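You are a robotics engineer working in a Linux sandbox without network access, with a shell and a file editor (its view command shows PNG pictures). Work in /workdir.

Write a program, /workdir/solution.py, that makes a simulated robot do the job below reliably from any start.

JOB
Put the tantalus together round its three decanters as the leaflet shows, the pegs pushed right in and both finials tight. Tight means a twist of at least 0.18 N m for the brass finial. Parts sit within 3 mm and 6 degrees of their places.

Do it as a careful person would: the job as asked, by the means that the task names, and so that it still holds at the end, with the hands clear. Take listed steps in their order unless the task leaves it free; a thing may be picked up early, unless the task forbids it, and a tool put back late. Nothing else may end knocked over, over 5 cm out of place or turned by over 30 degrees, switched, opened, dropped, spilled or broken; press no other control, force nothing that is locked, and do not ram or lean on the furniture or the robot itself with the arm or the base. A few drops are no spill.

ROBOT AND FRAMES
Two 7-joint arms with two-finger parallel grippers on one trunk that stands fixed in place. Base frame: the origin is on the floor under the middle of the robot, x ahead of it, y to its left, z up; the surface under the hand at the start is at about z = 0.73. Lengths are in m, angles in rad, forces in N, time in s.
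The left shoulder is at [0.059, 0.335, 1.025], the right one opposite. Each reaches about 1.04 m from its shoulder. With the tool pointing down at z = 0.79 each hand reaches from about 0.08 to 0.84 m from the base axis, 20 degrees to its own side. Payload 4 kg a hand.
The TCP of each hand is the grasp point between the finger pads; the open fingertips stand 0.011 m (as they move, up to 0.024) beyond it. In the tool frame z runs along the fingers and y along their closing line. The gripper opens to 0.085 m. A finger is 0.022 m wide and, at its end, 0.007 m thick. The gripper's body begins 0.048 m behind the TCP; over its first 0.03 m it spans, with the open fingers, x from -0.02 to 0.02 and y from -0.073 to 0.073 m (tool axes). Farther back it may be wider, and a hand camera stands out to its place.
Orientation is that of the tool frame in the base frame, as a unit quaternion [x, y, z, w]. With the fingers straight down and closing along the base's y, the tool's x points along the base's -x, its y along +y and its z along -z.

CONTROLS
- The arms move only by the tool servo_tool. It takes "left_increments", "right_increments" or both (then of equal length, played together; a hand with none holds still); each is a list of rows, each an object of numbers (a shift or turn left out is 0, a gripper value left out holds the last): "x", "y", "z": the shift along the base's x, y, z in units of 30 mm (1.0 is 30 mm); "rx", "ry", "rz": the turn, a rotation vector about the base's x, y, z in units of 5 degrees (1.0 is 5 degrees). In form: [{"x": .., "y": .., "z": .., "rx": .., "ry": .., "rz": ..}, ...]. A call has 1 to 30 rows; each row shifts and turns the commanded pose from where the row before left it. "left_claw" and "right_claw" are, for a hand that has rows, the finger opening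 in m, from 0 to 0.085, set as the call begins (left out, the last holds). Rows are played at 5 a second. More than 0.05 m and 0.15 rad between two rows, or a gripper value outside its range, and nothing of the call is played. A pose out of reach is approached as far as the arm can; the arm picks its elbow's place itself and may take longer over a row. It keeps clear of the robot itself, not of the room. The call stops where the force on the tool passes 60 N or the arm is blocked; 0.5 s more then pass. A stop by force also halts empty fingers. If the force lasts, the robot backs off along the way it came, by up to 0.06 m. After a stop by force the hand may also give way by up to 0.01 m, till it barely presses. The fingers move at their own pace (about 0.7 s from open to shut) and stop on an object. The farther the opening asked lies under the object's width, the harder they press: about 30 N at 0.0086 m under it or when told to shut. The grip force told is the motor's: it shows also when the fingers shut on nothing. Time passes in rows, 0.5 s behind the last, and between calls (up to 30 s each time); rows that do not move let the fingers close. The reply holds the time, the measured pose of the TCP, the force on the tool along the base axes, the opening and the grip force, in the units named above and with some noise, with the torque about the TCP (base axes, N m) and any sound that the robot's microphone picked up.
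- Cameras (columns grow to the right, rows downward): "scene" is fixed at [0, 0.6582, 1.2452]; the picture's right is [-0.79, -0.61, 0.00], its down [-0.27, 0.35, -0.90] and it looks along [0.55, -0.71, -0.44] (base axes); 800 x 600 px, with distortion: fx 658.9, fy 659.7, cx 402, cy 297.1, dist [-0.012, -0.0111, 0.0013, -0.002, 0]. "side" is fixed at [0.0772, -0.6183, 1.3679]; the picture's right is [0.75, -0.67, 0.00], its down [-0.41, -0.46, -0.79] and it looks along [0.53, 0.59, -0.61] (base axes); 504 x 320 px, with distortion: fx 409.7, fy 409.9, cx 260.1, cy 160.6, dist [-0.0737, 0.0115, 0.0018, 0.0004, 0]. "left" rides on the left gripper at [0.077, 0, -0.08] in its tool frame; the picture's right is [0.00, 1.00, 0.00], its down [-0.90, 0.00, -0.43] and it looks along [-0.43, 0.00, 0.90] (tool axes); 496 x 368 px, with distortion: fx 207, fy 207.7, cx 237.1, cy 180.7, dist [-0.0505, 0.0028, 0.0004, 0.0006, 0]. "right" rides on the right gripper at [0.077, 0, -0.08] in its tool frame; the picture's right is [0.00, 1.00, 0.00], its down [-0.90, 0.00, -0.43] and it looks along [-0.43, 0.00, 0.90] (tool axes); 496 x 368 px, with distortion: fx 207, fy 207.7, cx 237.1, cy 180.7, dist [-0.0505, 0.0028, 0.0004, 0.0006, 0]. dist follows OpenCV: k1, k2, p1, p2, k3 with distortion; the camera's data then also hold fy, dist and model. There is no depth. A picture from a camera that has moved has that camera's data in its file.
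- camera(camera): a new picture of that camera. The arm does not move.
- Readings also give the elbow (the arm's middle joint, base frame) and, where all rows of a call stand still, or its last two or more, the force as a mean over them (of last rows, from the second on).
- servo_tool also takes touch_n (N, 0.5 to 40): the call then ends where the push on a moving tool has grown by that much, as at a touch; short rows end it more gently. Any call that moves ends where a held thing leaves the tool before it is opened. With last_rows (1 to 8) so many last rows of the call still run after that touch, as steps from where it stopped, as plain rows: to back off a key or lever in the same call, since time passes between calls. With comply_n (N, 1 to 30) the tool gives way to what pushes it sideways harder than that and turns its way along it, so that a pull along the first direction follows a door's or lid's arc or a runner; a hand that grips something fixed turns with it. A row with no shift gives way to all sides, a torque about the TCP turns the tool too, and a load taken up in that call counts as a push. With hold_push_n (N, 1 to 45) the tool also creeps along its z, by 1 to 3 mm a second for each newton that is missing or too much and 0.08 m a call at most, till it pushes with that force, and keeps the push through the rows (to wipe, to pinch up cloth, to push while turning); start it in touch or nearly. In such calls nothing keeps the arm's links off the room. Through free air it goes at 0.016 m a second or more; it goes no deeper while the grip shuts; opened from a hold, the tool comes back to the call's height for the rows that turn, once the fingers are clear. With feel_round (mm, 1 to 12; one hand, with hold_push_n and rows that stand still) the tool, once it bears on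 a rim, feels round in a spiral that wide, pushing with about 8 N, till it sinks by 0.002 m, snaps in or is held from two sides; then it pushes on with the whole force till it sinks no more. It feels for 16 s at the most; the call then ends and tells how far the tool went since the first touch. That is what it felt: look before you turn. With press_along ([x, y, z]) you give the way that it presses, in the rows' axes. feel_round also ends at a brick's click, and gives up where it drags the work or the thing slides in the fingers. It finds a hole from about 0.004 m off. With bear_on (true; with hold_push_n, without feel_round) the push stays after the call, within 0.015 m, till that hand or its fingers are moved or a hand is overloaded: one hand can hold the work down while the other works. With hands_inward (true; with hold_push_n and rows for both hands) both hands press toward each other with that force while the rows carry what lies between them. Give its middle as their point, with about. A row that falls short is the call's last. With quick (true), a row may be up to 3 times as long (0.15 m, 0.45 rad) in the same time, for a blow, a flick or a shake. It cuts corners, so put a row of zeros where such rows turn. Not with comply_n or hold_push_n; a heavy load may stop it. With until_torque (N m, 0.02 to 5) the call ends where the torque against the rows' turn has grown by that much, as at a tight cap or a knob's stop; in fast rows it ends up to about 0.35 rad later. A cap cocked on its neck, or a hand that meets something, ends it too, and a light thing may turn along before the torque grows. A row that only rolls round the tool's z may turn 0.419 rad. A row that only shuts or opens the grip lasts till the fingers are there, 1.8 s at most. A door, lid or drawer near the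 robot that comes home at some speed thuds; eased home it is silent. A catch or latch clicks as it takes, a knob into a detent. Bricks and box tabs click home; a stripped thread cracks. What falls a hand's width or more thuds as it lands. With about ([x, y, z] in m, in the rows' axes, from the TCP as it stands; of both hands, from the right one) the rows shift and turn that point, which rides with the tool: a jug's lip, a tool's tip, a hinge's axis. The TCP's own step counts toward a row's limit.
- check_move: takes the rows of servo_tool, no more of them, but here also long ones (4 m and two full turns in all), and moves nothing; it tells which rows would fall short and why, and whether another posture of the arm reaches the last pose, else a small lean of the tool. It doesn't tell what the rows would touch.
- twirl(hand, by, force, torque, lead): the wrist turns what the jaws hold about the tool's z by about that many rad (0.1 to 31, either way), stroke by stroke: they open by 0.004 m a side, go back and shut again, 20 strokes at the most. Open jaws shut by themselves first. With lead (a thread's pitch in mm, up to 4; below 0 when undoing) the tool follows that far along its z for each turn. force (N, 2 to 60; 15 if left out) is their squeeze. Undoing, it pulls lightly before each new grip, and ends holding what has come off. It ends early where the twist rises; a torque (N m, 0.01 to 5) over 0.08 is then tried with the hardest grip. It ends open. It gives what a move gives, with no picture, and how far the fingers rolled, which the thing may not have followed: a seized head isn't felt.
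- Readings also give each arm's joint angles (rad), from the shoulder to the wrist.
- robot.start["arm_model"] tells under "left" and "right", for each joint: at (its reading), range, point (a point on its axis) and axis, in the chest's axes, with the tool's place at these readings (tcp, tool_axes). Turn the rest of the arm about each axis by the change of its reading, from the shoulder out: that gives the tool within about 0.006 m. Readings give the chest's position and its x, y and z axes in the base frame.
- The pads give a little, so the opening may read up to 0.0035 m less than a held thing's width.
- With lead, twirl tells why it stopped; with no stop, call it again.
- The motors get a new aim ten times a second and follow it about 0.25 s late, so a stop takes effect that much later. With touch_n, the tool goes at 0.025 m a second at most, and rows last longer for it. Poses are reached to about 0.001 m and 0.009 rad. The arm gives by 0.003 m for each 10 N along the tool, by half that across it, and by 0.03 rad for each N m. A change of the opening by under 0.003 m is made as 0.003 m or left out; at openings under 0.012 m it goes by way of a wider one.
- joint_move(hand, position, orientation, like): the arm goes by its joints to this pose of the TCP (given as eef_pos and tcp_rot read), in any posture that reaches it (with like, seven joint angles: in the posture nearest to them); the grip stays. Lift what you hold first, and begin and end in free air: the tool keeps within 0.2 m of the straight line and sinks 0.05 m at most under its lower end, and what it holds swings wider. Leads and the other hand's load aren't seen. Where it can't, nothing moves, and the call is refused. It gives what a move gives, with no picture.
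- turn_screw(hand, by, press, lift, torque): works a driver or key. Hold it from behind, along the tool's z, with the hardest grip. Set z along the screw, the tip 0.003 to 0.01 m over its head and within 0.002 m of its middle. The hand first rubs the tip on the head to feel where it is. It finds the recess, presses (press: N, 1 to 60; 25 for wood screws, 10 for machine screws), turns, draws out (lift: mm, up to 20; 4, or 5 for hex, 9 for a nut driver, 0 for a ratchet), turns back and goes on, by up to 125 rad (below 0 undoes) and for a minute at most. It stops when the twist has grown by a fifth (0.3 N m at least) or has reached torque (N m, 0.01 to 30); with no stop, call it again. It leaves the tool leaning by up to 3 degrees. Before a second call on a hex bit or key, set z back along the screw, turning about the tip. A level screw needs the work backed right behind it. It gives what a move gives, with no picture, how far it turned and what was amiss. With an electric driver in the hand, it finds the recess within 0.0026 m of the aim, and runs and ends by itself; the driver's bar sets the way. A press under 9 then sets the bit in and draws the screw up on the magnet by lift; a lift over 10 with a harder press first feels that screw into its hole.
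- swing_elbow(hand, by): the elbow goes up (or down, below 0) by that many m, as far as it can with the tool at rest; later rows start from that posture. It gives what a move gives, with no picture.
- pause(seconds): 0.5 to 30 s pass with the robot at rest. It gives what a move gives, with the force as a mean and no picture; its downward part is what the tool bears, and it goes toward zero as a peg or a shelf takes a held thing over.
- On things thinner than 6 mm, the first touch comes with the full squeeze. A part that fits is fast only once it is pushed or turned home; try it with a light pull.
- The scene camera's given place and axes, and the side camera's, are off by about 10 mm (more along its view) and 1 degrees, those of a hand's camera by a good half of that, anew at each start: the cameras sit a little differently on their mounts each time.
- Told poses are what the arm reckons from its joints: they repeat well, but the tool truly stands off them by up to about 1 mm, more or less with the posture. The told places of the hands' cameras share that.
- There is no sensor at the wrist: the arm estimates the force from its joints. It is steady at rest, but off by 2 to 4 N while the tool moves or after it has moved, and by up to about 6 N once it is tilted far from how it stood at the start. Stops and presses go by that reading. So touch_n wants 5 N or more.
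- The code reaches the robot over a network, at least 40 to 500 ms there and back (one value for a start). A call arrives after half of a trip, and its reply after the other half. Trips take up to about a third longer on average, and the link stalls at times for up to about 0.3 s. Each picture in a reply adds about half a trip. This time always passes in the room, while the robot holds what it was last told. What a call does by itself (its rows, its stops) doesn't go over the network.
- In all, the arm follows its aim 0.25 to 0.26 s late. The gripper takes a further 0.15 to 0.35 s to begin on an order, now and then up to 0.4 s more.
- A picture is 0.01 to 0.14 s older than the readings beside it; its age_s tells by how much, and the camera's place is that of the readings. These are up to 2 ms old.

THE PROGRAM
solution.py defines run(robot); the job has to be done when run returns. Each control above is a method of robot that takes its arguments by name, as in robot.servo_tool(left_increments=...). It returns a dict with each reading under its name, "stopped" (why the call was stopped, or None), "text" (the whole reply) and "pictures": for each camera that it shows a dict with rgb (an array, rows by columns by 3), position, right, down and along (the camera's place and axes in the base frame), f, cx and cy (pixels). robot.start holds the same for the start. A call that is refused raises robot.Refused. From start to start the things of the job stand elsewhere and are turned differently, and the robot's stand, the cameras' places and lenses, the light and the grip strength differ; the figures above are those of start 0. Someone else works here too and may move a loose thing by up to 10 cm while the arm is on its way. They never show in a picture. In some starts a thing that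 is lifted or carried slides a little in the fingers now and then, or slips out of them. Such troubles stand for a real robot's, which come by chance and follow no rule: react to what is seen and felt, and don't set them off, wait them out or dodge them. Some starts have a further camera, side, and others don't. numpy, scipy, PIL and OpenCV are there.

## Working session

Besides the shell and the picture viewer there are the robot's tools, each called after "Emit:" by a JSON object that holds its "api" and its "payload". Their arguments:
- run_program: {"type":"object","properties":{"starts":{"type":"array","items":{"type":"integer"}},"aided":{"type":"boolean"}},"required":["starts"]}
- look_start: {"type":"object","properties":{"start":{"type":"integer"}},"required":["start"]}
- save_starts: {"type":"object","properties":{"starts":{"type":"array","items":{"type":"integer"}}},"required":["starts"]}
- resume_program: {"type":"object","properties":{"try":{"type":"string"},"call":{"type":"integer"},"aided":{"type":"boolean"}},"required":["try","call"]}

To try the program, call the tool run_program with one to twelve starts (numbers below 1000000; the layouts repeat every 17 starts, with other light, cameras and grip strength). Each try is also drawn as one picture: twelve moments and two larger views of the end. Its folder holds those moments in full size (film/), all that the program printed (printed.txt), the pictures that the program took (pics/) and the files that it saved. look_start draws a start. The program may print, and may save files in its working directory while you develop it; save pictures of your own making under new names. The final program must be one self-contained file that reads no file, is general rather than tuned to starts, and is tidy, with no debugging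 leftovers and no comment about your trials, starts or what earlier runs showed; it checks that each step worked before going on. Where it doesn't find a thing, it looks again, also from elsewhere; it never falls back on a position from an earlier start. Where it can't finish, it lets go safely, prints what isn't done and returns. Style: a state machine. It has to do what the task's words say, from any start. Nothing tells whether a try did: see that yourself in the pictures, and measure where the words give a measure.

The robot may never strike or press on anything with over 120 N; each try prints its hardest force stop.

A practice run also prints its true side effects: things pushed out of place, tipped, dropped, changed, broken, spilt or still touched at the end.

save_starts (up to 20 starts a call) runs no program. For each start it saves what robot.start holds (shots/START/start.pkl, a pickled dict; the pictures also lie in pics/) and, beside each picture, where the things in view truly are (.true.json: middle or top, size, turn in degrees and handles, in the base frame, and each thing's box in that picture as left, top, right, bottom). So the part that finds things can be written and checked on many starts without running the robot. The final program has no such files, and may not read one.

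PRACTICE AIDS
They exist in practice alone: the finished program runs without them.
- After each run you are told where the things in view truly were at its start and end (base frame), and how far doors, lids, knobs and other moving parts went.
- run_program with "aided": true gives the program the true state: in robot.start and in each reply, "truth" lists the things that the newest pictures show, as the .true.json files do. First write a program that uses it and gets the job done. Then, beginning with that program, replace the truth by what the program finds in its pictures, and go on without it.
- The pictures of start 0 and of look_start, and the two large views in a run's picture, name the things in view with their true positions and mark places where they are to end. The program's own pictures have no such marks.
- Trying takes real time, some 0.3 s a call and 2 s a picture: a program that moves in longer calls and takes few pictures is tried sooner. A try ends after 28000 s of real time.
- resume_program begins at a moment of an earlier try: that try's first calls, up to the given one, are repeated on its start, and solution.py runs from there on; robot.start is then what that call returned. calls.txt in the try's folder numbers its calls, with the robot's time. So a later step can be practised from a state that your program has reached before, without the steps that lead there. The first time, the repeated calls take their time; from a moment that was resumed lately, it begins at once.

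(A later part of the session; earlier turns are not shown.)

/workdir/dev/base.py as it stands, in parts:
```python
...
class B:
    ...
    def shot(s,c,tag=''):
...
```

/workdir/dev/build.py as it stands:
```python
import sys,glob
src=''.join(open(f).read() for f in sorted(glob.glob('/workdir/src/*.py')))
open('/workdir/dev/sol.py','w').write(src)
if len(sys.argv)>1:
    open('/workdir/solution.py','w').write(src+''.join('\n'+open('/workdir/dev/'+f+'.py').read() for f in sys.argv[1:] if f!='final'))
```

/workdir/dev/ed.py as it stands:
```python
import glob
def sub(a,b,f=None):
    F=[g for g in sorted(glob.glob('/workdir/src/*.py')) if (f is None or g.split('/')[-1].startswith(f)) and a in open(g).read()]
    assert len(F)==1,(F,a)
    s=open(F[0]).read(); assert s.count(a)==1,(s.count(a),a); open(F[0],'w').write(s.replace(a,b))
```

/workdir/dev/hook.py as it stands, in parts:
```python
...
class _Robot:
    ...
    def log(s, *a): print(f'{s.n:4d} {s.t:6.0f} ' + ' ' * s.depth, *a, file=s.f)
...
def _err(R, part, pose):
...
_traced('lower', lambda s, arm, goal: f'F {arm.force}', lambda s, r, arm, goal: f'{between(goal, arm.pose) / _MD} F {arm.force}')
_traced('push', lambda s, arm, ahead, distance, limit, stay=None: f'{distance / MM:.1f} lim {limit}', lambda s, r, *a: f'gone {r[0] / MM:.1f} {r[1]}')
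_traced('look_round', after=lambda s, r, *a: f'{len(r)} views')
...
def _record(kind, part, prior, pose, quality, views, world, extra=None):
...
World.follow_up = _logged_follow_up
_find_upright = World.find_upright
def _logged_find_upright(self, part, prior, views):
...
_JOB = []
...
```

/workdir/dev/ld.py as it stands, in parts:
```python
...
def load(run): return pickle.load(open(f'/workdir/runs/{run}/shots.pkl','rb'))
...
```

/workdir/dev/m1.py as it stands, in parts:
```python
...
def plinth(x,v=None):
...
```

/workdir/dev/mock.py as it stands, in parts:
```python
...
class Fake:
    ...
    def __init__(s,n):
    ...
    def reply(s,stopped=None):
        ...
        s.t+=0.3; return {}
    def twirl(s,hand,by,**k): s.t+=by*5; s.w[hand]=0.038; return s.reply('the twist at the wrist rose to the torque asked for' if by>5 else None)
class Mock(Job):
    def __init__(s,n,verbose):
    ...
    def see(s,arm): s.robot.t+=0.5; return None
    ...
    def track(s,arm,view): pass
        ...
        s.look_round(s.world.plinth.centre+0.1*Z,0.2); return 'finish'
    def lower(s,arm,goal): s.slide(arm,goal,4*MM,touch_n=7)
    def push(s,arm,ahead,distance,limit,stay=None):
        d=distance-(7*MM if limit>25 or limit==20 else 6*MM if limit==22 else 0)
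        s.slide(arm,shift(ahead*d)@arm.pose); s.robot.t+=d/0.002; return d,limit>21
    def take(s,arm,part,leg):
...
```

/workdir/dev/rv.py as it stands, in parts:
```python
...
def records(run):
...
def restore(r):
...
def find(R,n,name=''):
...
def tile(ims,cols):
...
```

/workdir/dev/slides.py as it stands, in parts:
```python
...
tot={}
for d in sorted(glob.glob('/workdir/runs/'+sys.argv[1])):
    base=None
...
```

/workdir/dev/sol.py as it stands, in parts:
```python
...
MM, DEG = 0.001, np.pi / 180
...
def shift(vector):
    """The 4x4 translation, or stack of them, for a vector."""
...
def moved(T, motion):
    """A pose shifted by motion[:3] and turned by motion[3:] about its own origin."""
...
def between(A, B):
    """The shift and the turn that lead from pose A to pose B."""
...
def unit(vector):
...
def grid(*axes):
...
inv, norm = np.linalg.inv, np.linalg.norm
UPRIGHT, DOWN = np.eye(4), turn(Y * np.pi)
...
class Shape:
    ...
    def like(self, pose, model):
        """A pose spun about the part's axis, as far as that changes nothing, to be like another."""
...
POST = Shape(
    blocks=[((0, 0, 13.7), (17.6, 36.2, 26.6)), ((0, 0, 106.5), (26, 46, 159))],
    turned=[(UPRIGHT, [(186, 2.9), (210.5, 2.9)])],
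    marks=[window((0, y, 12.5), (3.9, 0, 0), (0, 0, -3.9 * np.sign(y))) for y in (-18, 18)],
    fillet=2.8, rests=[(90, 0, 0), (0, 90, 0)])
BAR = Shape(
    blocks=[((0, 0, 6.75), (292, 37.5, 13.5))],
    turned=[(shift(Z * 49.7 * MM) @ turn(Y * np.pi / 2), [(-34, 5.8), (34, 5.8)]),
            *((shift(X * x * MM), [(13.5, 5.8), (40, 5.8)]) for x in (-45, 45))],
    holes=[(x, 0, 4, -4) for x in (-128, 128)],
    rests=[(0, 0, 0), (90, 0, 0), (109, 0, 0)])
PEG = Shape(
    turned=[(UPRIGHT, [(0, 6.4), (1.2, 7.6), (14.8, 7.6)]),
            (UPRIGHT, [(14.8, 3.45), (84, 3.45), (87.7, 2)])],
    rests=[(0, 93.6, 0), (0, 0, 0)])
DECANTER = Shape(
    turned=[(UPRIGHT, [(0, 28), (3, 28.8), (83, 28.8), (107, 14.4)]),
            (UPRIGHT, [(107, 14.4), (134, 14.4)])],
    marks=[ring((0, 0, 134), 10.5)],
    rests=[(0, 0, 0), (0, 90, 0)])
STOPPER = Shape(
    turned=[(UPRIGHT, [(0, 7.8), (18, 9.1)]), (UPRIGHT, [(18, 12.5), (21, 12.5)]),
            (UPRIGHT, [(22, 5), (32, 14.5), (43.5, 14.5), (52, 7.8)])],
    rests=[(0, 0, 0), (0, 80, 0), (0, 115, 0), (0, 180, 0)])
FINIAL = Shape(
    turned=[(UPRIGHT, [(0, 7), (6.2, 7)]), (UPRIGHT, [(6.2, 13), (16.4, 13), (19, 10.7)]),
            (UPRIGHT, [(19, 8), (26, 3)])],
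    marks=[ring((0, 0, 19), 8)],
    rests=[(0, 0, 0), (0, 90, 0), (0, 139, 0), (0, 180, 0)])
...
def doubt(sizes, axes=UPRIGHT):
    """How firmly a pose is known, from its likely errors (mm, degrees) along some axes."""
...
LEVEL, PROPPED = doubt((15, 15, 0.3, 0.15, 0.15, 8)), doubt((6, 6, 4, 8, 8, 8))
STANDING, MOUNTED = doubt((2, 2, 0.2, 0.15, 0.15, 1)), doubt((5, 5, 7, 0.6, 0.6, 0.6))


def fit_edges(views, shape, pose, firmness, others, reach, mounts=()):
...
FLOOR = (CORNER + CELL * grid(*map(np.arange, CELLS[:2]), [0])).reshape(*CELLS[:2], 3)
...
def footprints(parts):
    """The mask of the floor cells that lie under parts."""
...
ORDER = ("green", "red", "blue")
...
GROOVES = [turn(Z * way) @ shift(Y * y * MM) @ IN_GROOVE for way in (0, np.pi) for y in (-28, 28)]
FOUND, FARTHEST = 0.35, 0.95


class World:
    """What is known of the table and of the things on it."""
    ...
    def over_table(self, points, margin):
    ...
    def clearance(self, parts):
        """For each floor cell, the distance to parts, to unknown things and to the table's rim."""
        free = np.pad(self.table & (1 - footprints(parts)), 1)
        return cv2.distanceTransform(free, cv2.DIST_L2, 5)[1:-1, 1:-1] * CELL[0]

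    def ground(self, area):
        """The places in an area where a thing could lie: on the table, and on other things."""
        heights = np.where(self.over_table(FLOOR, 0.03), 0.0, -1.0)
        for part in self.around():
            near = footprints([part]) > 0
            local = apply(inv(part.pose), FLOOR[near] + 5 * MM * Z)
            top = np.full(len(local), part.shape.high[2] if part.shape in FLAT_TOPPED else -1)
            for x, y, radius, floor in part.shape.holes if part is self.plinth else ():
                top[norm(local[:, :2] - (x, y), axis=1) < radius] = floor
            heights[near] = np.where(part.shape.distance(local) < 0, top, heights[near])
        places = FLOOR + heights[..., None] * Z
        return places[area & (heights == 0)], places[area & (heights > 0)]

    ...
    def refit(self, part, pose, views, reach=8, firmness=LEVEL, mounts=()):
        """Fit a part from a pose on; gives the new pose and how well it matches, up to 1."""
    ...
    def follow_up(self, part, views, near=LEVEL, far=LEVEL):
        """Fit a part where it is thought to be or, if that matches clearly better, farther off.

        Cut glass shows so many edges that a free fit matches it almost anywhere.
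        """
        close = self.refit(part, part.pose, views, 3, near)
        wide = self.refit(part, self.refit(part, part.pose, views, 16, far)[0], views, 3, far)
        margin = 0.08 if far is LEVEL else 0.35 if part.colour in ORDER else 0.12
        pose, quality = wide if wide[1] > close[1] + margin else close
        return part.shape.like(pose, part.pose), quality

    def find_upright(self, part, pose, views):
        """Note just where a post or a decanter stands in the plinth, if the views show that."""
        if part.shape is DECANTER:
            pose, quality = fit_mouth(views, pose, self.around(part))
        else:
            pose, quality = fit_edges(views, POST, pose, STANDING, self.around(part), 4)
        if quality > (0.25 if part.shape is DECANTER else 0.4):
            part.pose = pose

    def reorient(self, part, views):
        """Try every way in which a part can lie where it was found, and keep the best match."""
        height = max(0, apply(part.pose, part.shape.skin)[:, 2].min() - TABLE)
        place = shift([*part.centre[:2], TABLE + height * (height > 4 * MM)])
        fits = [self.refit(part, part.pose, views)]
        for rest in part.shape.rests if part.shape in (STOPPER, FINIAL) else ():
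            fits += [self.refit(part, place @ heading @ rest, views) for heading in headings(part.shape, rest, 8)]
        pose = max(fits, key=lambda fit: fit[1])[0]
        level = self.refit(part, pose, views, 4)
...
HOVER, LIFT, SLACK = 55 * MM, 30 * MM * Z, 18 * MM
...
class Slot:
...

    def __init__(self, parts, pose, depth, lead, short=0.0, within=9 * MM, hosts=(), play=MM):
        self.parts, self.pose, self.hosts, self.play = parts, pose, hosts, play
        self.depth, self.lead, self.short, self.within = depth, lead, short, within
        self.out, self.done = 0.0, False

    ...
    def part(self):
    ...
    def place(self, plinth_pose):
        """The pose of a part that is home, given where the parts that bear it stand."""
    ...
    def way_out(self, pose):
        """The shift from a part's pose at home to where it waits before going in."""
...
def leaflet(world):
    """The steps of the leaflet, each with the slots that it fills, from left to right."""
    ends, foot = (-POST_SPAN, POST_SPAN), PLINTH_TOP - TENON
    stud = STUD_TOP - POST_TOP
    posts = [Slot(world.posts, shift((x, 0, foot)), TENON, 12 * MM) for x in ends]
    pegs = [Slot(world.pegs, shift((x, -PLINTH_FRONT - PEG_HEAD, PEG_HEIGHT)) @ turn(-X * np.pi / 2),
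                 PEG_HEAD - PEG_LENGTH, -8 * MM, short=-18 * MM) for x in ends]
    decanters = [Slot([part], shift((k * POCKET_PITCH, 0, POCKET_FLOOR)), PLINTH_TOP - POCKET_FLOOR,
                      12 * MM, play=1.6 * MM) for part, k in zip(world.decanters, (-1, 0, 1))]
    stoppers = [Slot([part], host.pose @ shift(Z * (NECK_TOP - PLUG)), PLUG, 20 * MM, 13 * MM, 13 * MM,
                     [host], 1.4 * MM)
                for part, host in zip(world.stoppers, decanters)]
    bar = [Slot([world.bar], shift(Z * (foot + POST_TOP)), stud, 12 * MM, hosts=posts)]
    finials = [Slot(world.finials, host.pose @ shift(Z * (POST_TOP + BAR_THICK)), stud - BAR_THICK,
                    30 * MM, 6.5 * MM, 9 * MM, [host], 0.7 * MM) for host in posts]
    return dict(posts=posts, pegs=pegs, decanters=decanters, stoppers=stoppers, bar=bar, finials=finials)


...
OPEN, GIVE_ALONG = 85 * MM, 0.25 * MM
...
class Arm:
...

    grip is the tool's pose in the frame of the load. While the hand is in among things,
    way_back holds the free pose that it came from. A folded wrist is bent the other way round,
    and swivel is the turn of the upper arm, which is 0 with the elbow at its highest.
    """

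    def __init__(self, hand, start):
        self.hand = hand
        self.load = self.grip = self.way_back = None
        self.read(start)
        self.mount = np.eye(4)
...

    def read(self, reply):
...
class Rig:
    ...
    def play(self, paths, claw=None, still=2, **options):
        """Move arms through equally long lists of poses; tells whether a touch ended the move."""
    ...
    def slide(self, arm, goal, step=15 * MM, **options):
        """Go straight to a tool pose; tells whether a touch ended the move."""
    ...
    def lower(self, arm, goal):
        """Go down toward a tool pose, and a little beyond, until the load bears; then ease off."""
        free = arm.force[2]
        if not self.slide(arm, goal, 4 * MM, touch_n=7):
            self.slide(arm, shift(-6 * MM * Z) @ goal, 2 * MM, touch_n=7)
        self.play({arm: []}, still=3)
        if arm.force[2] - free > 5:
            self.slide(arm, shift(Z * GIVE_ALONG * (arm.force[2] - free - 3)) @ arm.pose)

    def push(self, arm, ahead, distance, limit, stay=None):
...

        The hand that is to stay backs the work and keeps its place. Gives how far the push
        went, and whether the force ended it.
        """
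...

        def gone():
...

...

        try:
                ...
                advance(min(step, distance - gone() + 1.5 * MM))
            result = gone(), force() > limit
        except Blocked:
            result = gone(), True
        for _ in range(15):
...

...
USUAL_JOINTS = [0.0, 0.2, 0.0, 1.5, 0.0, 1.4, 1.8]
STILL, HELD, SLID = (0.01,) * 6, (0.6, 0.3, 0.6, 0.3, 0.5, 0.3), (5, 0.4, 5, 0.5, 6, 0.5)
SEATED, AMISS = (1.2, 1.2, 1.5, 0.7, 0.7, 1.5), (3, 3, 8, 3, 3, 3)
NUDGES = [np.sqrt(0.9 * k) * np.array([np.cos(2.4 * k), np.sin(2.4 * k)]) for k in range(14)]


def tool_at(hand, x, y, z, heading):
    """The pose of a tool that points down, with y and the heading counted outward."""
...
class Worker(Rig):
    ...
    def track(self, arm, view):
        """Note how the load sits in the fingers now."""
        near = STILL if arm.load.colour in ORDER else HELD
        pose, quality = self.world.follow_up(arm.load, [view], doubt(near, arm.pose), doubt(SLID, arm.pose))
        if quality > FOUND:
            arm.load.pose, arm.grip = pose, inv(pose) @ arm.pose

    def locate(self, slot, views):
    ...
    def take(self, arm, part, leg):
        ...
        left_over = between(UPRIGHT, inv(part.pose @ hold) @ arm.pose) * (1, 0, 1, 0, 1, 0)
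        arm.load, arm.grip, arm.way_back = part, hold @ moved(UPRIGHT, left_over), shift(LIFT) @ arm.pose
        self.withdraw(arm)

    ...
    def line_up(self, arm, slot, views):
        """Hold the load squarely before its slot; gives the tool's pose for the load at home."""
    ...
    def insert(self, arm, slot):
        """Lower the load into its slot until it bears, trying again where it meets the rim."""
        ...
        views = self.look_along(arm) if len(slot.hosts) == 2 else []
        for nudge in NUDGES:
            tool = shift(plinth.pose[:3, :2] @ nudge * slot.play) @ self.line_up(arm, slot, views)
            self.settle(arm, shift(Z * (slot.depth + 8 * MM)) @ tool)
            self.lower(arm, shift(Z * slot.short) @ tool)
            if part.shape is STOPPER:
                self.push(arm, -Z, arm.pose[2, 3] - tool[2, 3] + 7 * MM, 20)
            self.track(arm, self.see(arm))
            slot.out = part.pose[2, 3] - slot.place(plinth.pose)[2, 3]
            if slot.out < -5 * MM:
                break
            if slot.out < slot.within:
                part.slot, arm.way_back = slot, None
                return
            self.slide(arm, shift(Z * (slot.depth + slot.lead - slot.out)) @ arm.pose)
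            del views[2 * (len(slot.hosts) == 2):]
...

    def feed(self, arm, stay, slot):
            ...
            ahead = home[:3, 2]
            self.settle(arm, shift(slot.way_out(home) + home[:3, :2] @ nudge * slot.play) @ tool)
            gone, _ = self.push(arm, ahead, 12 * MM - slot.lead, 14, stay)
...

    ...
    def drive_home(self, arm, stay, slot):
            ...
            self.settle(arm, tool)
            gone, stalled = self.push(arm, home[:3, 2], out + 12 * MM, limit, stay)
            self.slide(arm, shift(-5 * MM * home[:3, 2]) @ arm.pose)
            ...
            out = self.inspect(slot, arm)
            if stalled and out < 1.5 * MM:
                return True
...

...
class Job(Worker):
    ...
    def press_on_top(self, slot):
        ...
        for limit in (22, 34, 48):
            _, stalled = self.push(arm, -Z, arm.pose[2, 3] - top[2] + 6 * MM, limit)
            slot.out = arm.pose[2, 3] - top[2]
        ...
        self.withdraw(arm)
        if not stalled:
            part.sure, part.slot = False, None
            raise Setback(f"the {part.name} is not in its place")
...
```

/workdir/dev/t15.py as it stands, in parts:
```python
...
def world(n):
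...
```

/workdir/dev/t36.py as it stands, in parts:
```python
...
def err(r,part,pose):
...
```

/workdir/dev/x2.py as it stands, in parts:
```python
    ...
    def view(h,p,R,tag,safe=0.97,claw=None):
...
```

```bash
cd /workdir/dev; cat > /tmp/e1.py <<'EOF'
import sys; sys.path.insert(0,'/workdir/dev')
from ed import sub
# 1. track
sub('''STILL, HELD, SLID = (0.01,) * 6, (0.6, 0.3, 0.6, 0.3, 0.5, 0.3), (5, 0.4, 5, 0.5, 6, 0.5)
SEATED, AMISS = (1.2, 1.2, 1.5, 0.7, 0.7, 1.5), (3, 3, 8, 3, 3, 3)
NUDGES = [np.sqrt(0.9 * k) * np.array([np.cos(2.4 * k), np.sin(2.4 * k)]) for k in range(14)]
''','''SEATED, AMISS = (1.2, 1.2, 1.5, 0.7, 0.7, 1.5), (3, 3, 8, 3, 3, 3)
NUDGES = [np.sqrt(0.9 * k) * np.array([np.cos(2.4 * k), np.sin(2.4 * k)]) for k in range(14)]
PEG_NUDGES = sorted(grid((0, 2.2, -2.2), (0, 2.6, -2.4, 5.2, 7.8)) * MM,
                    key=lambda nudge: norm((nudge - (0, MM)) * (2, 1)))
''')
sub('''        near = STILL if arm.load.colour in ORDER else HELD
        pose, quality = self.world.follow_up(arm.load, [view], doubt(near, arm.pose), doubt(SLID, arm.pose))
        if quality > FOUND:
            arm.load.pose, arm.grip = pose, inv(pose) @ arm.pose
''','''        arm.load.pose = self.world.follow_load(arm.load, view, arm.taken_at)
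        arm.grip = inv(arm.load.pose) @ arm.pose
''')
sub('''        """Fit a part where it is thought to be or, if that matches clearly better, farther off.

        Cut glass shows so many edges that a free fit matches it almost anywhere.
        """
        close = self.refit(part, part.pose, views, 3, near)
        wide = self.refit(part, self.refit(part, part.pose, views, 16, far)[0], views, 3, far)
        margin = 0.08 if far is LEVEL else 0.35 if part.colour in ORDER else 0.12
        pose, quality = wide if wide[1] > close[1] + margin else close
        return part.shape.like(pose, part.pose), quality
''','''        """Fit a part where it is thought to be or, if that matches clearly better, farther off.

        Cut glass shows so many edges that a free fit matches it almost anywhere, while the
        outline of a decanter shows only in part.
        """
        close = self.refit(part, part.pose, views, 3, near)
        wide = self.refit(part, self.refit(part, part.pose, views, 16, far)[0], views, 3, far)
        margin = 0.08 if far is LEVEL else 0.35 if part.colour in ORDER else 0.18
        pose, quality = wide if wide[1] > close[1] + margin else close
        return part.shape.like(pose, part.pose), quality * (1.5 if part.shape is DECANTER else 1)

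    def follow_load(self, part, view, taken_at):
        """The pose of a part in the fingers: where it was, or slid down between the pads.

        It may have slid as the tool stands now, as it stood at the taking, or on the way.
        """
        firmness = doubt(HELD_WOOD if part.colour == "wood" else HELD, view.tool)
        ups = [view.tool[:3, :3] @ unit(tool[2, :3] * (1, 0, 1)) for tool in (view.tool, taken_at)]
        ups = ups[:1] if ups[0] @ ups[1] > 0.9 else [*ups, unit(sum(ups))]
        best, best_merit = part.pose, FOUND
        for sag, up in [(0, Z), *itertools.product((1.5, 3, 4.5, 6), ups)]:
            pose, quality = self.refit(part, shift(-sag * MM * up) @ part.pose, [view], 3, firmness)
            merit = quality - (0.08 + 0.007 * sag if sag else 0)
            if merit > best_merit:
                best, best_merit = pose if sag or part.colour not in ORDER else part.pose, merit
        return part.shape.like(best, part.pose)
''')
sub('''STANDING, MOUNTED = doubt((2, 2, 0.2, 0.15, 0.15, 1)), doubt((5, 5, 7, 0.6, 0.6, 0.6))
''','''STANDING, MOUNTED = doubt((2, 2, 0.2, 0.15, 0.15, 1)), doubt((5, 5, 7, 0.6, 0.6, 0.6))
HELD, HELD_WOOD = (0.4, 0.3, 0.4, 0.4, 0.5, 0.4), (0.6, 0.4, 0.6, 0.6, 2, 0.6)
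''')
sub('''    grip is the tool's pose in the frame of the load. While the hand is in among things,
    way_back holds the free pose that it came from. A folded wrist is bent the other way round,
    and swivel is the turn of the upper arm, which is 0 with the elbow at its highest.
''','''    grip is the tool's pose in the frame of the load, and taken_at its pose when it took the load.
    While the hand is in among things, way_back holds the free pose that it came from. A folded
    wrist is bent the other way round, and swivel is the turn of the upper arm, which is 0 with
    the elbow at its highest.
''')
sub("self.load = self.grip = self.way_back = None","self.load = self.grip = self.taken_at = self.way_back = None")
sub('''        arm.load, arm.grip, arm.way_back = part, hold @ moved(UPRIGHT, left_over), shift(LIFT) @ arm.pose
''','''        arm.load, arm.grip = part, hold @ moved(UPRIGHT, left_over)
        arm.taken_at, arm.way_back = arm.pose, shift(LIFT) @ arm.pose
''')
EOF
python3 /tmp/e1.py; python3 build.py
cat > t42.py <<'EOF'
from t36 import *
import time
from multiprocessing import Pool
def one(d):
    out=[]
    R=records(d.split('/')[-1]); last=None
    for r in R:
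        if r['kind'] not in('follow','load') or r['part']==0: continue
        tool=r['views'][-1][3]
        if r['kind']=='load': held=True
        else:
            near,far=r['extra']
            held=r['views'][-1][4]<0.06 and not np.allclose(near,LEVEL) and np.linalg.eigvalsh(near[:3,:3]).min()>1/(0.7*MM)**2
        if not held: last=r; first=True; continue
        if not first: continue
        first=False
        w,p,V=restore(r); p.pose=r['prior']; taken=last['views'][-1][3]
        t=time.time(); pose=w.follow_load(p,V[0],taken); t=time.time()-t
        out.append((d[-11:],r['n'],p.name,err(r,p,p.pose),err(r,p,r['pose']),err(r,p,pose),t))
    return out
if __name__=='__main__':
    O=sum(Pool(2).map(one,sorted(glob.glob('/workdir/runs/'+sys.argv[1]))),[])
    for k in 'bar post peg decanter stopper finial'.split():
        A=np.array([o[3:6] for o in O if o[2].split()[-1]==k]); A=A[np.isfinite(A).all((1,2))]; N=norm(A,axis=2)
        print(k,len(A),'rms prior/run/new',np.sqrt((N**2).mean(0)).round(2),'max',N.max(0).round(1),'t',np.mean([o[6] for o in O if o[2].split()[-1]==k]).round(2))
    for o in O:
        if norm(o[5])>2.2: print(o[:3],*[e.round(1) for e in o[3:6]])
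EOF
OMP_NUM_THREADS=1 python3 t42.py '021*'
```

```text
bar 11 rms prior/run/new [2.09 1.93 1.92] max [4.8 4.7 4.5] t 0.13
post 19 rms prior/run/new [2.03 1.83 0.93] max [6.3 7.1 1.6] t 0.19
peg 12 rms prior/run/new [1.71 2.59 1.76] max [3.9 5.  3.9] t 0.09
decanter 23 rms prior/run/new [1.86 1.42 1.48] max [5.6 3.3 3.9] t 0.11
stopper 24 rms prior/run/new [1.03 1.66 1.21] max [1.6 6.1 3.2] t 0.1
finial 16 rms prior/run/new [0.72 1.2  1.06] max [1.4 3.  3.3] t 0.1
('021_start14', 507, 'finial') [-0.1  0.2 -0.4] [-0.4  0.5 -0.5] [ 0.2  0.1 -3.2]
('021_start15', 411, 'peg') [ 2.1 -0.2  3.3] [ 2.  -0.2  3.1] [ 2.1 -0.3  3.3]
('/021_start2', 91, 'bar') [0.1 0.9 4.3] [0.3 1.1 3.4] [0.4 1.  3.6]
('/021_start2', 281, 'peg') [-2.2  0.2  0.9] [-2.2 -0.1  0.9] [-2.2 -0.1  0.9]
('/021_start4', 128, 'bar') [-0.8 -1.3  4.5] [-0.8 -1.5  4.4] [-0.8 -1.5  4.2]
('/021_start4', 619, 'green decanter') [-0.6  0.6  5.5] [0.  1.5 2.9] [-0.   1.4  3.6]
('/021_start5', 306, 'green stopper') [ 0.5  0.3 -0.1] [ 0.5  0.3 -0.1] [ 0.5  0.  -3.2]
('/021_start5', 340, 'peg') [ 0.8 -0.3  0.8] [-3.4 -0.9  2.6] [ 0.9  0.4 -2.1]
```

```bash
cd /workdir/dev; python3 t40.py | head -12; sed -i 's/merit = quality - (0.08 + 0.007 \* sag if sag else 0)/merit = quality - (0.13 - 0.05 * (part.colour == "wood") + 0.007 * sag if sag else 0)/' ../src/c_search.py; python3 build.py; OMP_NUM_THREADS=1 python3 t42.py '021*'
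```

```text
bar m0 9 [0.6  0.62 0.61 0.61 0.6  0.61 0.51 0.45] 0.05: 0/8 0.1: 0/8 0.15: 0/8 0.2: 0/8 0.25: 0/9
bar m1 9 [0.63 0.63 0.64 0.62 0.63 0.62 0.52 0.47] 0.05: 1/8 0.1: 0/8 0.15: 0/9 0.2: 0/9 0.25: 0/9
post m0 17 [0.61 0.65 0.68 0.73 0.74 0.63 0.57 0.54] 0.05: 0/4 0.1: 0/8 0.15: 0/10 0.2: 0/11 0.25: 0/12
post m1 17 [0.61 0.65 0.7  0.72 0.73 0.64 0.57 0.52] 0.05: 0/4 0.1: 0/6 0.15: 0/10 0.2: 0/11 0.25: 0/11
peg m0 11 [0.57 0.66 0.76 0.76 0.73 0.74 0.6  0.55] 0.05: 1/1 0.1: 0/3 0.15: 0/3 0.2: 0/4 0.25: 0/7
peg m1 11 [0.55 0.69 0.76 0.75 0.73 0.73 0.59 0.57] 0.05: 0/1 0.1: 0/1 0.15: 0/3 0.2: 0/5 0.25: 0/6
decanter m0 20 [0.64 0.74 0.75 0.75 0.69 0.63 0.57 0.55] 0.05: 0/3 0.1: 0/5 0.15: 0/9 0.2: 0/12 0.25: 0/14
decanter m1 20 [0.66 0.76 0.75 0.75 0.69 0.66 0.58 0.56] 0.05: 0/5 0.1: 0/7 0.15: 0/8 0.2: 0/15 0.25: 0/15
stopper m0 24 [0.57 0.7  0.72 0.72 0.69 0.63 0.61 0.57] 0.05: 1/5 0.1: 1/8 0.15: 0/9 0.2: 0/10 0.25: 0/11
stopper m1 24 [0.6  0.7  0.71 0.72 0.68 0.65 0.62 0.59] 0.05: 2/7 0.1: 2/9 0.15: 0/12 0.2: 0/14 0.25: 0/16
finial m0 16 [0.42 0.58 0.6  0.62 0.55 0.49 0.38 0.32] 0.05: 0/0 0.1: 0/0 0.15: 0/0 0.2: 0/0 0.25: 0/0
finial m1 16 [0.44 0.6  0.61 0.62 0.55 0.47 0.41 0.35] 0.05: 1/5 0.1: 0/5 0.15: 0/6 0.2: 0/6 0.25: 0/9
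bar 11 rms prior/run/new [2.09 1.93 1.92] max [4.8 4.7 4.5] t 0.13
post 19 rms prior/run/new [2.03 1.83 0.93] max [6.3 7.1 1.6] t 0.19
peg 12 rms prior/run/new [1.71 2.59 1.66] max [3.9 5.  3.9] t 0.09
decanter 23 rms prior/run/new [1.86 1.42 1.48] max [5.6 3.3 3.9] t 0.11
stopper 24 rms prior/run/new [1.03 1.66 1.03] max [1.6 6.1 1.6] t 0.1
finial 16 rms prior/run/new [0.72 1.2  1.03] max [1.4 3.  3.3] t 0.1
('021_start14', 507, 'finial') [-0.1  0.2 -0.4] [-0.4  0.5 -0.5] [ 0.2  0.1 -3.2]
('021_start15', 411, 'peg') [ 2.1 -0.2  3.3] [ 2.  -0.2  3.1] [ 2.1 -0.3  3.3]
('/021_start2', 91, 'bar') [0.1 0.9 4.3] [0.3 1.1 3.4] [0.4 1.  3.6]
('/021_start2', 281, 'peg') [-2.2  0.2  0.9] [-2.2 -0.1  0.9] [-2.2 -0.1  0.9]
('/021_start4', 128, 'bar') [-0.8 -1.3  4.5] [-0.8 -1.5  4.4] [-0.8 -1.5  4.2]
('/021_start4', 619, 'green decanter') [-0.6  0.6  5.5] [0.  1.5 2.9] [-0.   1.4  3.6]
```

```bash
cd /workdir/dev; cat > t43.py <<'EOF'
from t36 import *
R=records('021_start14'); r=find(R,507,'finial'); w,p,V=restore(r); p.pose=r['prior']; v=V[0]
F=doubt(HELD,v.tool)
for s in (0,1.5,3,4.5,6):
    pose,q=w.refit(p,shift(-s*MM*Z)@p.pose,V,3,F); print(s,round(q,2),err(r,p,pose).round(1))
r['pose']=r['prior']; a=shot(r,5,40); r['pose']=w.follow_load(p,v,v.tool); b=shot(r,5,40); tile([a,b],2)
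EOF
python3 t43.py
```

```text
0 0.44 [-0.3  0.4 -0.5]
1.5 0.54 [-0.2  0.2 -2. ]
3 0.61 [ 0.2  0.1 -3.2]
4.5 0.5 [ 0.6 -0.1 -4.6]
6 0.41 [ 0.2  0.2 -6.4]
```

View /workdir/view/a.png

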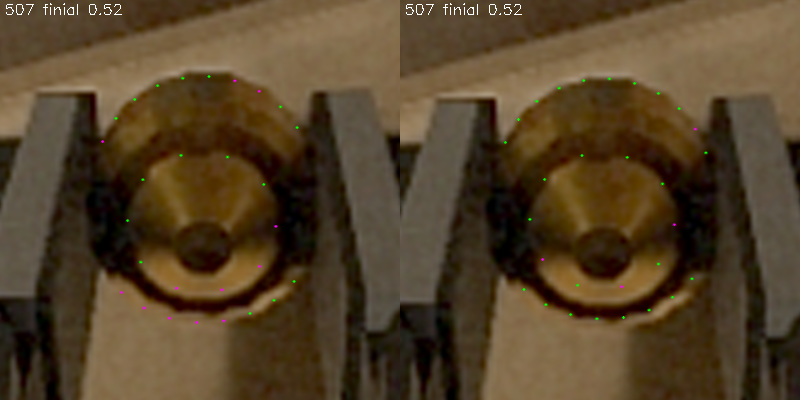

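```bash
cd /workdir/dev; python3 slides.py '0[12]*' | grep -E "finial|stopper|^\{" | cut -c1-170 | tail -30
```

```text
Traceback (most recent call last):
  File "/workdir/dev/slides.py", line 7, in <module>
    for l in open(d+'/log.txt'):
             ~~~~^^^^^^^^^^^^^^
FileNotFoundError: [Errno 2] No such file or directory: '/workdir/runs/010_start0/log.txt'
```

```bash
cd /workdir/dev; sed -i "s|for d in sorted(glob.glob('/workdir/runs/'+sys.argv\[1\])):|for d in sorted(f[:-8] for f in glob.glob('/workdir/runs/'+sys.argv[1]+'/log.txt')):|" slides.py; python3 slides.py '0[12]*' | grep -E "finial|stopper|^\{" | cut -c1-170 | tail -30
```

```text
/019_start0 1287 blue stopper 1st q 0.74 slid [-0.2 -0.3 -2.7] fit [ 0.   0.1  0.1 -0.1 -0.   0. ] err [0.2 0.7 2.7] 0/4 | 0 19 283
/019_start0 1289 blue stopper     q 0.84 slid [ 0.5  0.2 -0.6] fit [-0.  -0.1  0.1 -0.  -0.   0. ] err [-0.3  0.4  3.4] 0/4 | 0 19 283
/019_start0 1294 blue stopper 1st q 0.74 slid [-0.7 -1.2 -3.2] fit [-0.1 -0.1  0.   0.1  0.   0. ] err [0.2 0.9 3.1] 0/4 | 0 19 283
/019_start0 1301 blue stopper 1st q 0.84 slid [-1.1 -1.1 -3. ] fit [ 0.2 -0.  -0.4 -0.  -0.   0. ] err [0.7 0.9 2.5] 0/5 | 0 19 283
/019_start0 1303 blue stopper     q 0.75 slid [0.3 0.1 0.1] fit [ 0.1 -0.   0.1 -0.   0.   0. ] err [0.5 0.8 2.5] 0/5 | 0 19 283
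/019_start0 1308 blue stopper 1st q 0.80 slid [-1.  -0.9 -3. ] fit [ 0.   0.1  0.  -0.  -0.   0. ] err [0.1 0.6 2.9] 0/5 | 0 19 283
/019_start0 1313 blue stopper 1st q 0.89 slid [-1.  -0.8 -2.6] fit [-0.1 -0.   0.1 -0.  -0.   0. ] err [0.4 0.6 2.6] 0/4 | 0 19 283
/019_start0 1318 blue stopper 1st q 0.84 slid [-0.8 -1.6 -3.1] fit [-0.   0.   0.1 -0.  -0.   0. ] err [0.3 1.3 3.1] 0/5 | 0 19 283
/019_start0 1325 blue stopper 1st q 0.84 slid [-0.3 -1.3 -3.2] fit [ 0.   0.   0.  -0.1 -0.   0. ] err [-0.2  1.1  3.1] 0/5 | 0 19 283
/019_start0 1331 blue stopper     q 0.76 slid [-0.2  0.4  0.3] fit [ 0.   0.3 -0.1  0.1  0.   0. ] err [0.  1.  2.7] 0/5 | 0 20 285
/020_start7 782 red stopper     q 0.82 slid [-0.3  0.4  0.7] fit [-0.7 -0.7  2.1 -0.1 -3.7 -0. ] err [ 1.5 -2.   1.6] 4/0 | 0 0 360
/020_start7 822 green stopper 1st q 0.39 slid [0.8 0.8 0.2] fit [-0.  0. -0. -0. -0. -0.] err [ 1.4 -2.4 -0.2] 0/1 | 0 15 314
/020_start7 851 green stopper     q 0.56 slid [-0.8  0.2  0.3] fit [-0.  0. -0. -0. -0. -0.] err [ 2.2 -2.6 -0.5] 0/0 | 0 15 314
/020_start7 892 blue stopper 1st q 0.41 slid [ 1.1  0.7 -0.4] fit [-0.  0. -0. -0. -0. -0.] err [ 0.1 -2.9  0.4] 0/0 | 0 15 270
/020_start7 897 blue stopper     q 0.41 slid [ 0.6  0.6 -0.1] fit [-0.  0. -0. -0. -0. -0.] err [-0.5 -3.5  0.5] 0/0 | 0 15 270
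/020_start7 926 blue stopper     q 0.59 slid [-0.4  0.2  1.3] fit [-0.  0. -0. -0. -0.  0.] err [-0.1 -3.7 -0.8] 0/0 | 0 15 270
/020_start8 292 green stopper 1st q 0.81 slid [2.8 0.1 0.2] fit [ 0.2  0.9  2.5 -1.   0.6  0. ] err [-0.2 -0.9  1.8] 1/1 | 0 75 75
021_start14 755 green stopper 1st q 0.78 slid [-0.2 -0.4  0.1] fit [-0.2  2.8 -5.1 -2.9  0.4  0. ] err [ 0.1  3.1 -5.2] 3/0 | 0 0 90
021_start14 762 green stopper     q 0.69 slid [-0.1  0.   0.1] fit [-0.  0.  0. -0.  0. -0.] err [ 0.2  3.1 -5.3] 0/3 | 0 -3 90
021_start14 792 green stopper     q 0.67 slid [-0.4 -1.1  0.8] fit [-0.  0.  0. -0. -0. -0.] err [ 0.6  4.2 -6.1] 0/1 | 0 -3 90
021_start14 1014 red stopper     q 0.83 slid [ 0.3  0.4 -0. ] fit [ 0.1 -1.1 -1.8  3.4  0.8  0. ] err [-0.2 -1.  -2.3] 3/0 | 0 15 284
021_start14 1044 red stopper     q 0.87 slid [-0.5 -0.3  1.4] fit [ 0.  0. -0.  0. -0.  0.] err [-0.2 -0.7 -2.7] 0/3 | 0 12 284
021_start15 377 finial 1st q 0.65 slid [ 0.4 -0.6 -0.1] fit [-0.2  1.2  2.4  0.3 -0.1 -0. ] err [-0.8  1.   2.5] 0/0 | 0 0 270
021_start15 808 green stopper     q 0.81 slid [ 0.1 -0.  -0.2] fit [-0.1 -0.9  3.1  2.9 -0.  -0. ] err [ 0.5 -1.   3.4] 3/1 | 0 15 93
021_start15 815 green stopper     q 0.81 slid [ 0.7 -0.6  0.7] fit [-0. -0. -0. -0. -0. -0.] err [-0.2 -0.4  2.7] 0/3 | 0 18 93
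021_start15 844 green stopper     q 0.71 slid [-0.6  0.6  0.2] fit [-0.  0.  0. -0. -0.  0.] err [ 0.4 -1.   2.5] 0/2 | 0 18 93
/021_start4 366 finial 1st q 0.87 slid [-0.3 -0.2  0.2] fit [ 1.8  0.4  2.5 -0.1  0.6 -0. ] err [1.8 0.5 2.3] 0/0 | 0 0 195
/021_start4 706 blue stopper     q 0.02 slid [-0.1 -0.1  4. ] fit [-0.  0. -0.  0.  0. -0.] err [-0.1 -0.2 -4.5] 0/0 | 0 -30 273
/021_start5 280 blue stopper 1st q 0.78 slid [-0.7 -1.1 -0.8] fit [ 2.2  1.6  1.4 -0.1  1.   0. ] err [1.  1.2 2.2] 1/0 | 0 0 210
{'bar': 34, 'post': 175, 'stopper': 135, 'decanter': 84, 'peg': 80, 'finial': 25}
```

```bash
cd /workdir/dev; cat > /tmp/e2.py <<'EOF'
import sys; sys.path.insert(0,'/workdir/dev')
from ed import sub
sub('''merit = quality - (0.13 - 0.05 * (part.colour == "wood") + 0.007 * sag if sag else 0)''','''merit = quality - (SLIDE_MARGINS[part.shape] + 0.007 * sag if sag else 0)''')
sub('''FOUND, FARTHEST = 0.35, 0.95
''','''FOUND, FARTHEST = 0.35, 0.95
SLIDE_MARGINS = {POST: 0.08, BAR: 0.08, PEG: 0.12, DECANTER: 0.1, STOPPER: 0.13, FINIAL: 0.2}
''')
sub('''        """Go down toward a tool pose, and a little beyond, until the load bears; then ease off."""
        free = arm.force[2]
        if not self.slide(arm, goal, 4 * MM, touch_n=7):
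            self.slide(arm, shift(-6 * MM * Z) @ goal, 2 * MM, touch_n=7)
        self.play({arm: []}, still=3)
        if arm.force[2] - free > 5:
            self.slide(arm, shift(Z * GIVE_ALONG * (arm.force[2] - free - 3)) @ arm.pose)
''','''        """Go down to a tool pose, and a little beyond, unless the load bears; tells whether it does."""
        free = arm.force[2]
        bears = (self.slide(arm, goal, 4 * MM, touch_n=7)
                 or self.slide(arm, shift(-6 * MM * Z) @ goal, 2 * MM, touch_n=7))
        self.play({arm: []}, still=3)
        if arm.force[2] - free > 5:
            self.slide(arm, shift(Z * GIVE_ALONG * (arm.force[2] - free - 3)) @ arm.pose)
        return bears
''')
sub('''        went, and whether the force ended it.''','''        went, and the force at its end.''')
sub('''            result = gone(), force() > limit
        except Blocked:
            result = gone(), True''','''            result = gone(), force()
        except Blocked:
            result = gone(), np.inf''')
sub('''            self.lower(arm, shift(Z * slot.short) @ tool)
            if part.shape is STOPPER:
                self.push(arm, -Z, arm.pose[2, 3] - tool[2, 3] + 7 * MM, 20)
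            self.track(arm, self.see(arm))
            slot.out = part.pose[2, 3] - slot.place(plinth.pose)[2, 3]
            if slot.out < -5 * MM:
                break
            if slot.out < slot.within:
                part.slot, arm.way_back = slot, None
                return
''','''            bears, gone = self.lower(arm, shift(Z * slot.short) @ tool), 0
            if part.shape is STOPPER:
                gone, force = self.push(arm, -Z, arm.pose[2, 3] - tool[2, 3] + 7 * MM, 20)
                bears = bears or force > 6
            self.track(arm, self.see(arm))
            slot.out = part.pose[2, 3] - slot.place(plinth.pose)[2, 3]
            if not bears and slot.out < slot.short - 4 * MM:
                break
            if slot.out < slot.within or gone > 6 * MM:
                part.slot, slot.out, arm.way_back = slot, max(slot.out, 0), None
                return
''')
sub('''        for nudge in NUDGES:
            tool = self.line_up(arm, slot, [])''','''        for nudge in PEG_NUDGES:
            tool = self.line_up(arm, slot, [])''')
sub("shift(slot.way_out(home) + home[:3, :2] @ nudge * slot.play) @ tool","shift(slot.way_out(home) + nudge @ [home[:3, 0], Z]) @ tool")
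sub("gone, stalled = self.push(arm, home[:3, 2], out + 12 * MM, limit, stay)","gone, force = self.push(arm, home[:3, 2], out + 12 * MM, limit, stay)")
sub("if stalled and out < 1.5 * MM:","if force > limit and out < 1.5 * MM:")
sub("_, stalled = self.push(arm, -Z, arm.pose[2, 3] - top[2] + 6 * MM, limit)","_, force = self.push(arm, -Z, arm.pose[2, 3] - top[2] + 6 * MM, limit)")
sub("        if not stalled:\n","        if force < limit:\n")
sub("def __init__(self, parts, pose, depth, lead, short=0.0, within=9 * MM, hosts=(), play=MM):","def __init__(self, parts, pose, depth, lead, short=0.0, within=13 * MM, hosts=(), play=MM):")
sub("12 * MM, play=1.6 * MM) for part, k","12 * MM, within=8 * MM, play=1.6 * MM) for part, k")
# table margins
sub("heights = np.where(self.over_table(FLOOR, 0.03), 0.0, -1.0)","heights = np.where(self.over_table(FLOOR, 0.005), 0.0, -1.0)")
sub("free = np.pad(self.table & (1 - footprints(parts)), 1)","free = np.pad(self.table & self.over_table(FLOOR, -0.01) & (1 - footprints(parts)), 1)")
EOF
python3 /tmp/e2.py; python3 - <<'EOF'
s=open('/workdir/dev/mock.py').read()
s=s.replace("def lower(s,arm,goal): s.slide(arm,goal,4*MM,touch_n=7)","def lower(s,arm,goal): s.slide(arm,goal,4*MM,touch_n=7); return True")
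s=s.replace("return d,limit>21","return d,limit+1 if limit>21 else 10")
s=s.replace("return s.reply('the twist at the wrist rose to the torque asked for' if by>5 else None)","return {'fingers rolled':by,**s.reply('the twist at the wrist rose to the torque asked for' if by>5 else None)}")
open('/workdir/dev/mock.py','w').write(s)
s=open('/workdir/dev/hook.py').read()
s=s.replace("_find_upright = World.find_upright","""_follow_load = World.follow_load
def _logged_follow_load(self, part, view, taken_at):
    pose = _follow_load(self, part, view, taken_at); R = _JOB[0].robot
    _record('load', part, part.pose, pose, 1, [view], self, taken_at)
    R.log(f"fit {part.name} held q 1.00 x1 d {between(part.pose @ shift(part.shape.middle), pose @ shift(part.shape.middle)) / _MD}", _err(R, part, pose))
    return pose
World.follow_load = _logged_follow_load
_find_upright = World.find_upright""")
s=s.replace("f'gone {r[0] / MM:.1f} {r[1]}'","f'gone {r[0] / MM:.1f} {r[1]:.0f}'")
open('/workdir/dev/hook.py','w').write(s)
EOF
grep -h -A3 " tighten\| twirl " /workdir/runs/021_start{2,4,5,9}/log.txt | grep -E "twirl|out " | cut -c1-150 | head -40; cat t10.py
```

```text
 937   1392   twirl 4.0 3.997 3 z [0.6009, -0.0225, 0.9697] M [-0.06, -0.45, 0.14] F [-3.5, 0.5, -2.3] w 0.0385
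 951   1458    twirl 12.0 12.008 5 z [0.6004, -0.0227, 0.9691] M [0.15, -0.46, 0.22] F [-3.6, -1.3, -1.9] w 0.0392
 952   1517    twirl 12.0 12.008 5 z [0.6001, -0.0232, 0.9679] M [0.01, -0.03, 0.01] F [-1.1, 0.0, -2.5] w 0.0392
 953   1573    twirl 12.0 9.721 6 z [0.5992, -0.0224, 0.9683] M [-0.04, -0.16, 0.25] F [-2.6, 1.0, -3.5] w 0.0396
1022   1676   twirl 4.0 3.997 3 z [0.5538, -0.2743, 0.9708] M [0.06, -0.18, 0.16] F [-1.7, 0.4, -3.5] w 0.0385
1036   1753    twirl 12.0 12.008 6 z [0.5537, -0.2743, 0.9691] M [0.09, -0.19, 0.18] F [-0.9, 0.0, -3.1] w 0.0389
1037   1812    twirl 12.0 12.008 6 z [0.5537, -0.273, 0.968] M [0.12, -0.1, 0.26] F [-0.7, -0.1, -3.7] w 0.0389
1038   1868    twirl 12.0 9.687 6 z [0.5533, -0.2741, 0.9675] M [-0.15, -0.33, 0.27] F [-2.9, 1.2, -2.2] w 0.0396
 997   1557   twirl 4.0 3.997 3 z [0.6268, 0.0946, 0.9695] M [-0.3, -0.17, -0.13] F [-0.8, 1.1, 0.2] w 0.0391
1011   1635    twirl 12.0 12.008 6 z [0.6274, 0.0948, 0.9684] M [-0.16, -0.16, -0.14] F [-1.1, 0.8, -0.7] w 0.0396
1012   1695    twirl 12.0 12.008 6 z [0.6275, 0.0952, 0.9668] M [-0.16, 0.03, 0.02] F [-1.1, 0.1, -1.9] w 0.0384
1013   1750    twirl 12.0 9.826 6 z [0.6268, 0.0962, 0.9662] M [-0.09, -0.08, 0.21] F [-0.4, -0.7, -1.1] w 0.0389
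1056   1812   twirl 4.0 3.997 2 z [0.6411, -0.1593, 0.9718] M [0.01, 0.04, 0.12] F [1.1, -1.1, -1.0] w 0.0391
1074   1906    twirl 12.0 12.008 5 z [0.6415, -0.1606, 0.968] M [-0.04, 0.06, 0.15] F [1.4, -0.8, -1.5] w 0.0391
1075   1964    twirl 12.0 12.008 5 z [0.6426, -0.1613, 0.9661] M [-0.29, 0.22, 0.12] F [1.9, -0.6, -1.2] w 0.0391
1076   2020    twirl 12.0 9.879 6 z [0.6427, -0.1616, 0.9634] M [0.03, 0.25, 0.11] F [2.2, -0.4, -0.8] w 0.0396
 960   1420   twirl 4.0 3.997 3 z [0.6199, 0.0393, 0.9695] M [0.16, 0.15, -0.08] F [1.5, -2.4, -0.4] w 0.0388
 973   1495    twirl 12.0 12.008 6 z [0.6194, 0.0393, 0.9692] M [0.2, 0.1, 0.04] F [1.2, -2.6, 0.4] w 0.0384
 974   1557    twirl 12.0 12.008 6 z [0.6186, 0.0392, 0.9675] M [0.49, 0.09, -0.04] F [0.8, -2.7, 0.0] w 0.0384
 975   1613    twirl 12.0 9.809 6 z [0.6185, 0.0389, 0.9668] M [0.13, -0.02, -0.06] F [0.8, -1.0, -0.5] w 0.0384
1009   1666   twirl 4.0 3.997 2 z [0.6214, -0.2165, 0.9695] M [-0.45, 0.02, -0.04] F [0.5, 0.9, 0.4] w 0.0384
1028   1762    twirl 12.0 12.008 5 z [0.6199, -0.2164, 0.9694] M [-0.41, 0.03, 0.06] F [1.0, 1.3, 0.7] w 0.0384
1029   1821    twirl 12.0 12.008 5 z [0.6194, -0.2158, 0.9679] M [-0.45, -0.04, -0.08] F [0.5, 1.7, -0.2] w 0.0384
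1030   1876    twirl 12.0 9.599 6 z [0.6208, -0.2165, 0.9672] M [-0.22, 0.0, 0.0] F [-0.1, 0.4, 0.2] w 0.0384
 947   1593   twirl 4.0 3.997 3 z [0.5666, 0.1154, 0.9695] M [-0.06, 0.18, -0.02] F [2.1, 1.2, -1.9] w 0.0387
 961   1672    twirl 12.0 12.008 6 z [0.566, 0.1153, 0.9693] M [-0.05, 0.2, 0.07] F [1.8, 1.5, 0.4] w 0.0385
 962   1721    twirl 12.0 12.008 5 z [0.5669, 0.1161, 0.968] M [0.07, 0.21, 0.08] F [2.4, 1.5, -0.4] w 0.0385
 963   1784    twirl 12.0 9.634 6 z [0.5669, 0.1153, 0.9667] M [0.01, 0.09, -0.03] F [1.1, 0.8, -0.9] w 0.0385
 993   1838   twirl 4.0 3.997 2 z [0.5671, -0.1396, 0.9692] M [0.4, -0.25, -0.03] F [-2.3, -2.4, 0.0] w 0.0387
1011   1934    twirl 12.0 12.008 5 z [0.5663, -0.1407, 0.9683] M [0.16, -0.04, 0.11] F [-0.8, -2.0, 1.1] w 0.0385
1012   1994    twirl 12.0 12.008 5 z [0.5666, -0.1413, 0.9657] M [0.19, -0.19, 0.15] F [-1.6, -2.2, 0.7] w 0.0385
1013   2049    twirl 12.0 9.495 6 z [0.5662, -0.1402, 0.9644] M [0.15, -0.13, -0.03] F [-2.3, -1.1, 2.2] w 0.0385
from util import *
verbose=len(sys.argv)>1
TB={}; Q={}
for n in map(int,sys.argv[1:]) if verbose else range(17):
    V,M,truth=surveydata(n,False); colourviews(V); t=time.time(); out=[]
    w=World(); W=[v for v in V if v.tag=='survey']; vol=Volume(W); w.note_table(*vol.table_top())
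    pose=vol.candidates(w.plinth,PLINTH.rests[0],FLOOR.reshape(-1,3),1)[0]
    pose=PLINTH.like(pose,turn(-Z*np.pi/2))
    pose,q=w.refit(w.plinth,pose,W,12,mounts=list(M.values())); w.put(w.plinth,pose)
    print(n,'plinth',round(q,2),poseerr(w.plinth,pose,truth)[0],end=' ')
    w.search([w.fixtures[0],w.bar,*w.posts,*w.decanters],W,vol)
    pose,q=w.refit(w.plinth,pose,V,6,mounts=list(M.values())); w.put(w.plinth,pose)
    vol=Volume(V); w.search([p for p in w.parts if not p.sure],V,vol); print('t',round(time.time()-t,1))
    TB[n]=Volume(V).table_top()[0]|cv2.dilate(footprints([p for p in w.around() if p.shape is not LEAFLET]),np.ones((11,11)))
    for p in w.parts:
        if not p.sure: print('    MISSING',p.name); continue
        pose,q=w.refit(p,p.pose,w.best_views(p,p.pose,V),5); w.put(p,pose); e=poseerr(p,pose,truth); Q.setdefault(p.name.split()[-1],[]).append(round(float(q),2))
        if verbose or e[1]>(2.5 if p.shape is not LEAFLET else 8): print('   ',p.name,e[0],round(q,2))
for k in Q: print(k,sorted(Q[k])[:4],np.median(Q[k]))
if 0: pickle.dump(TB,open('tables.pkl','wb'))
```

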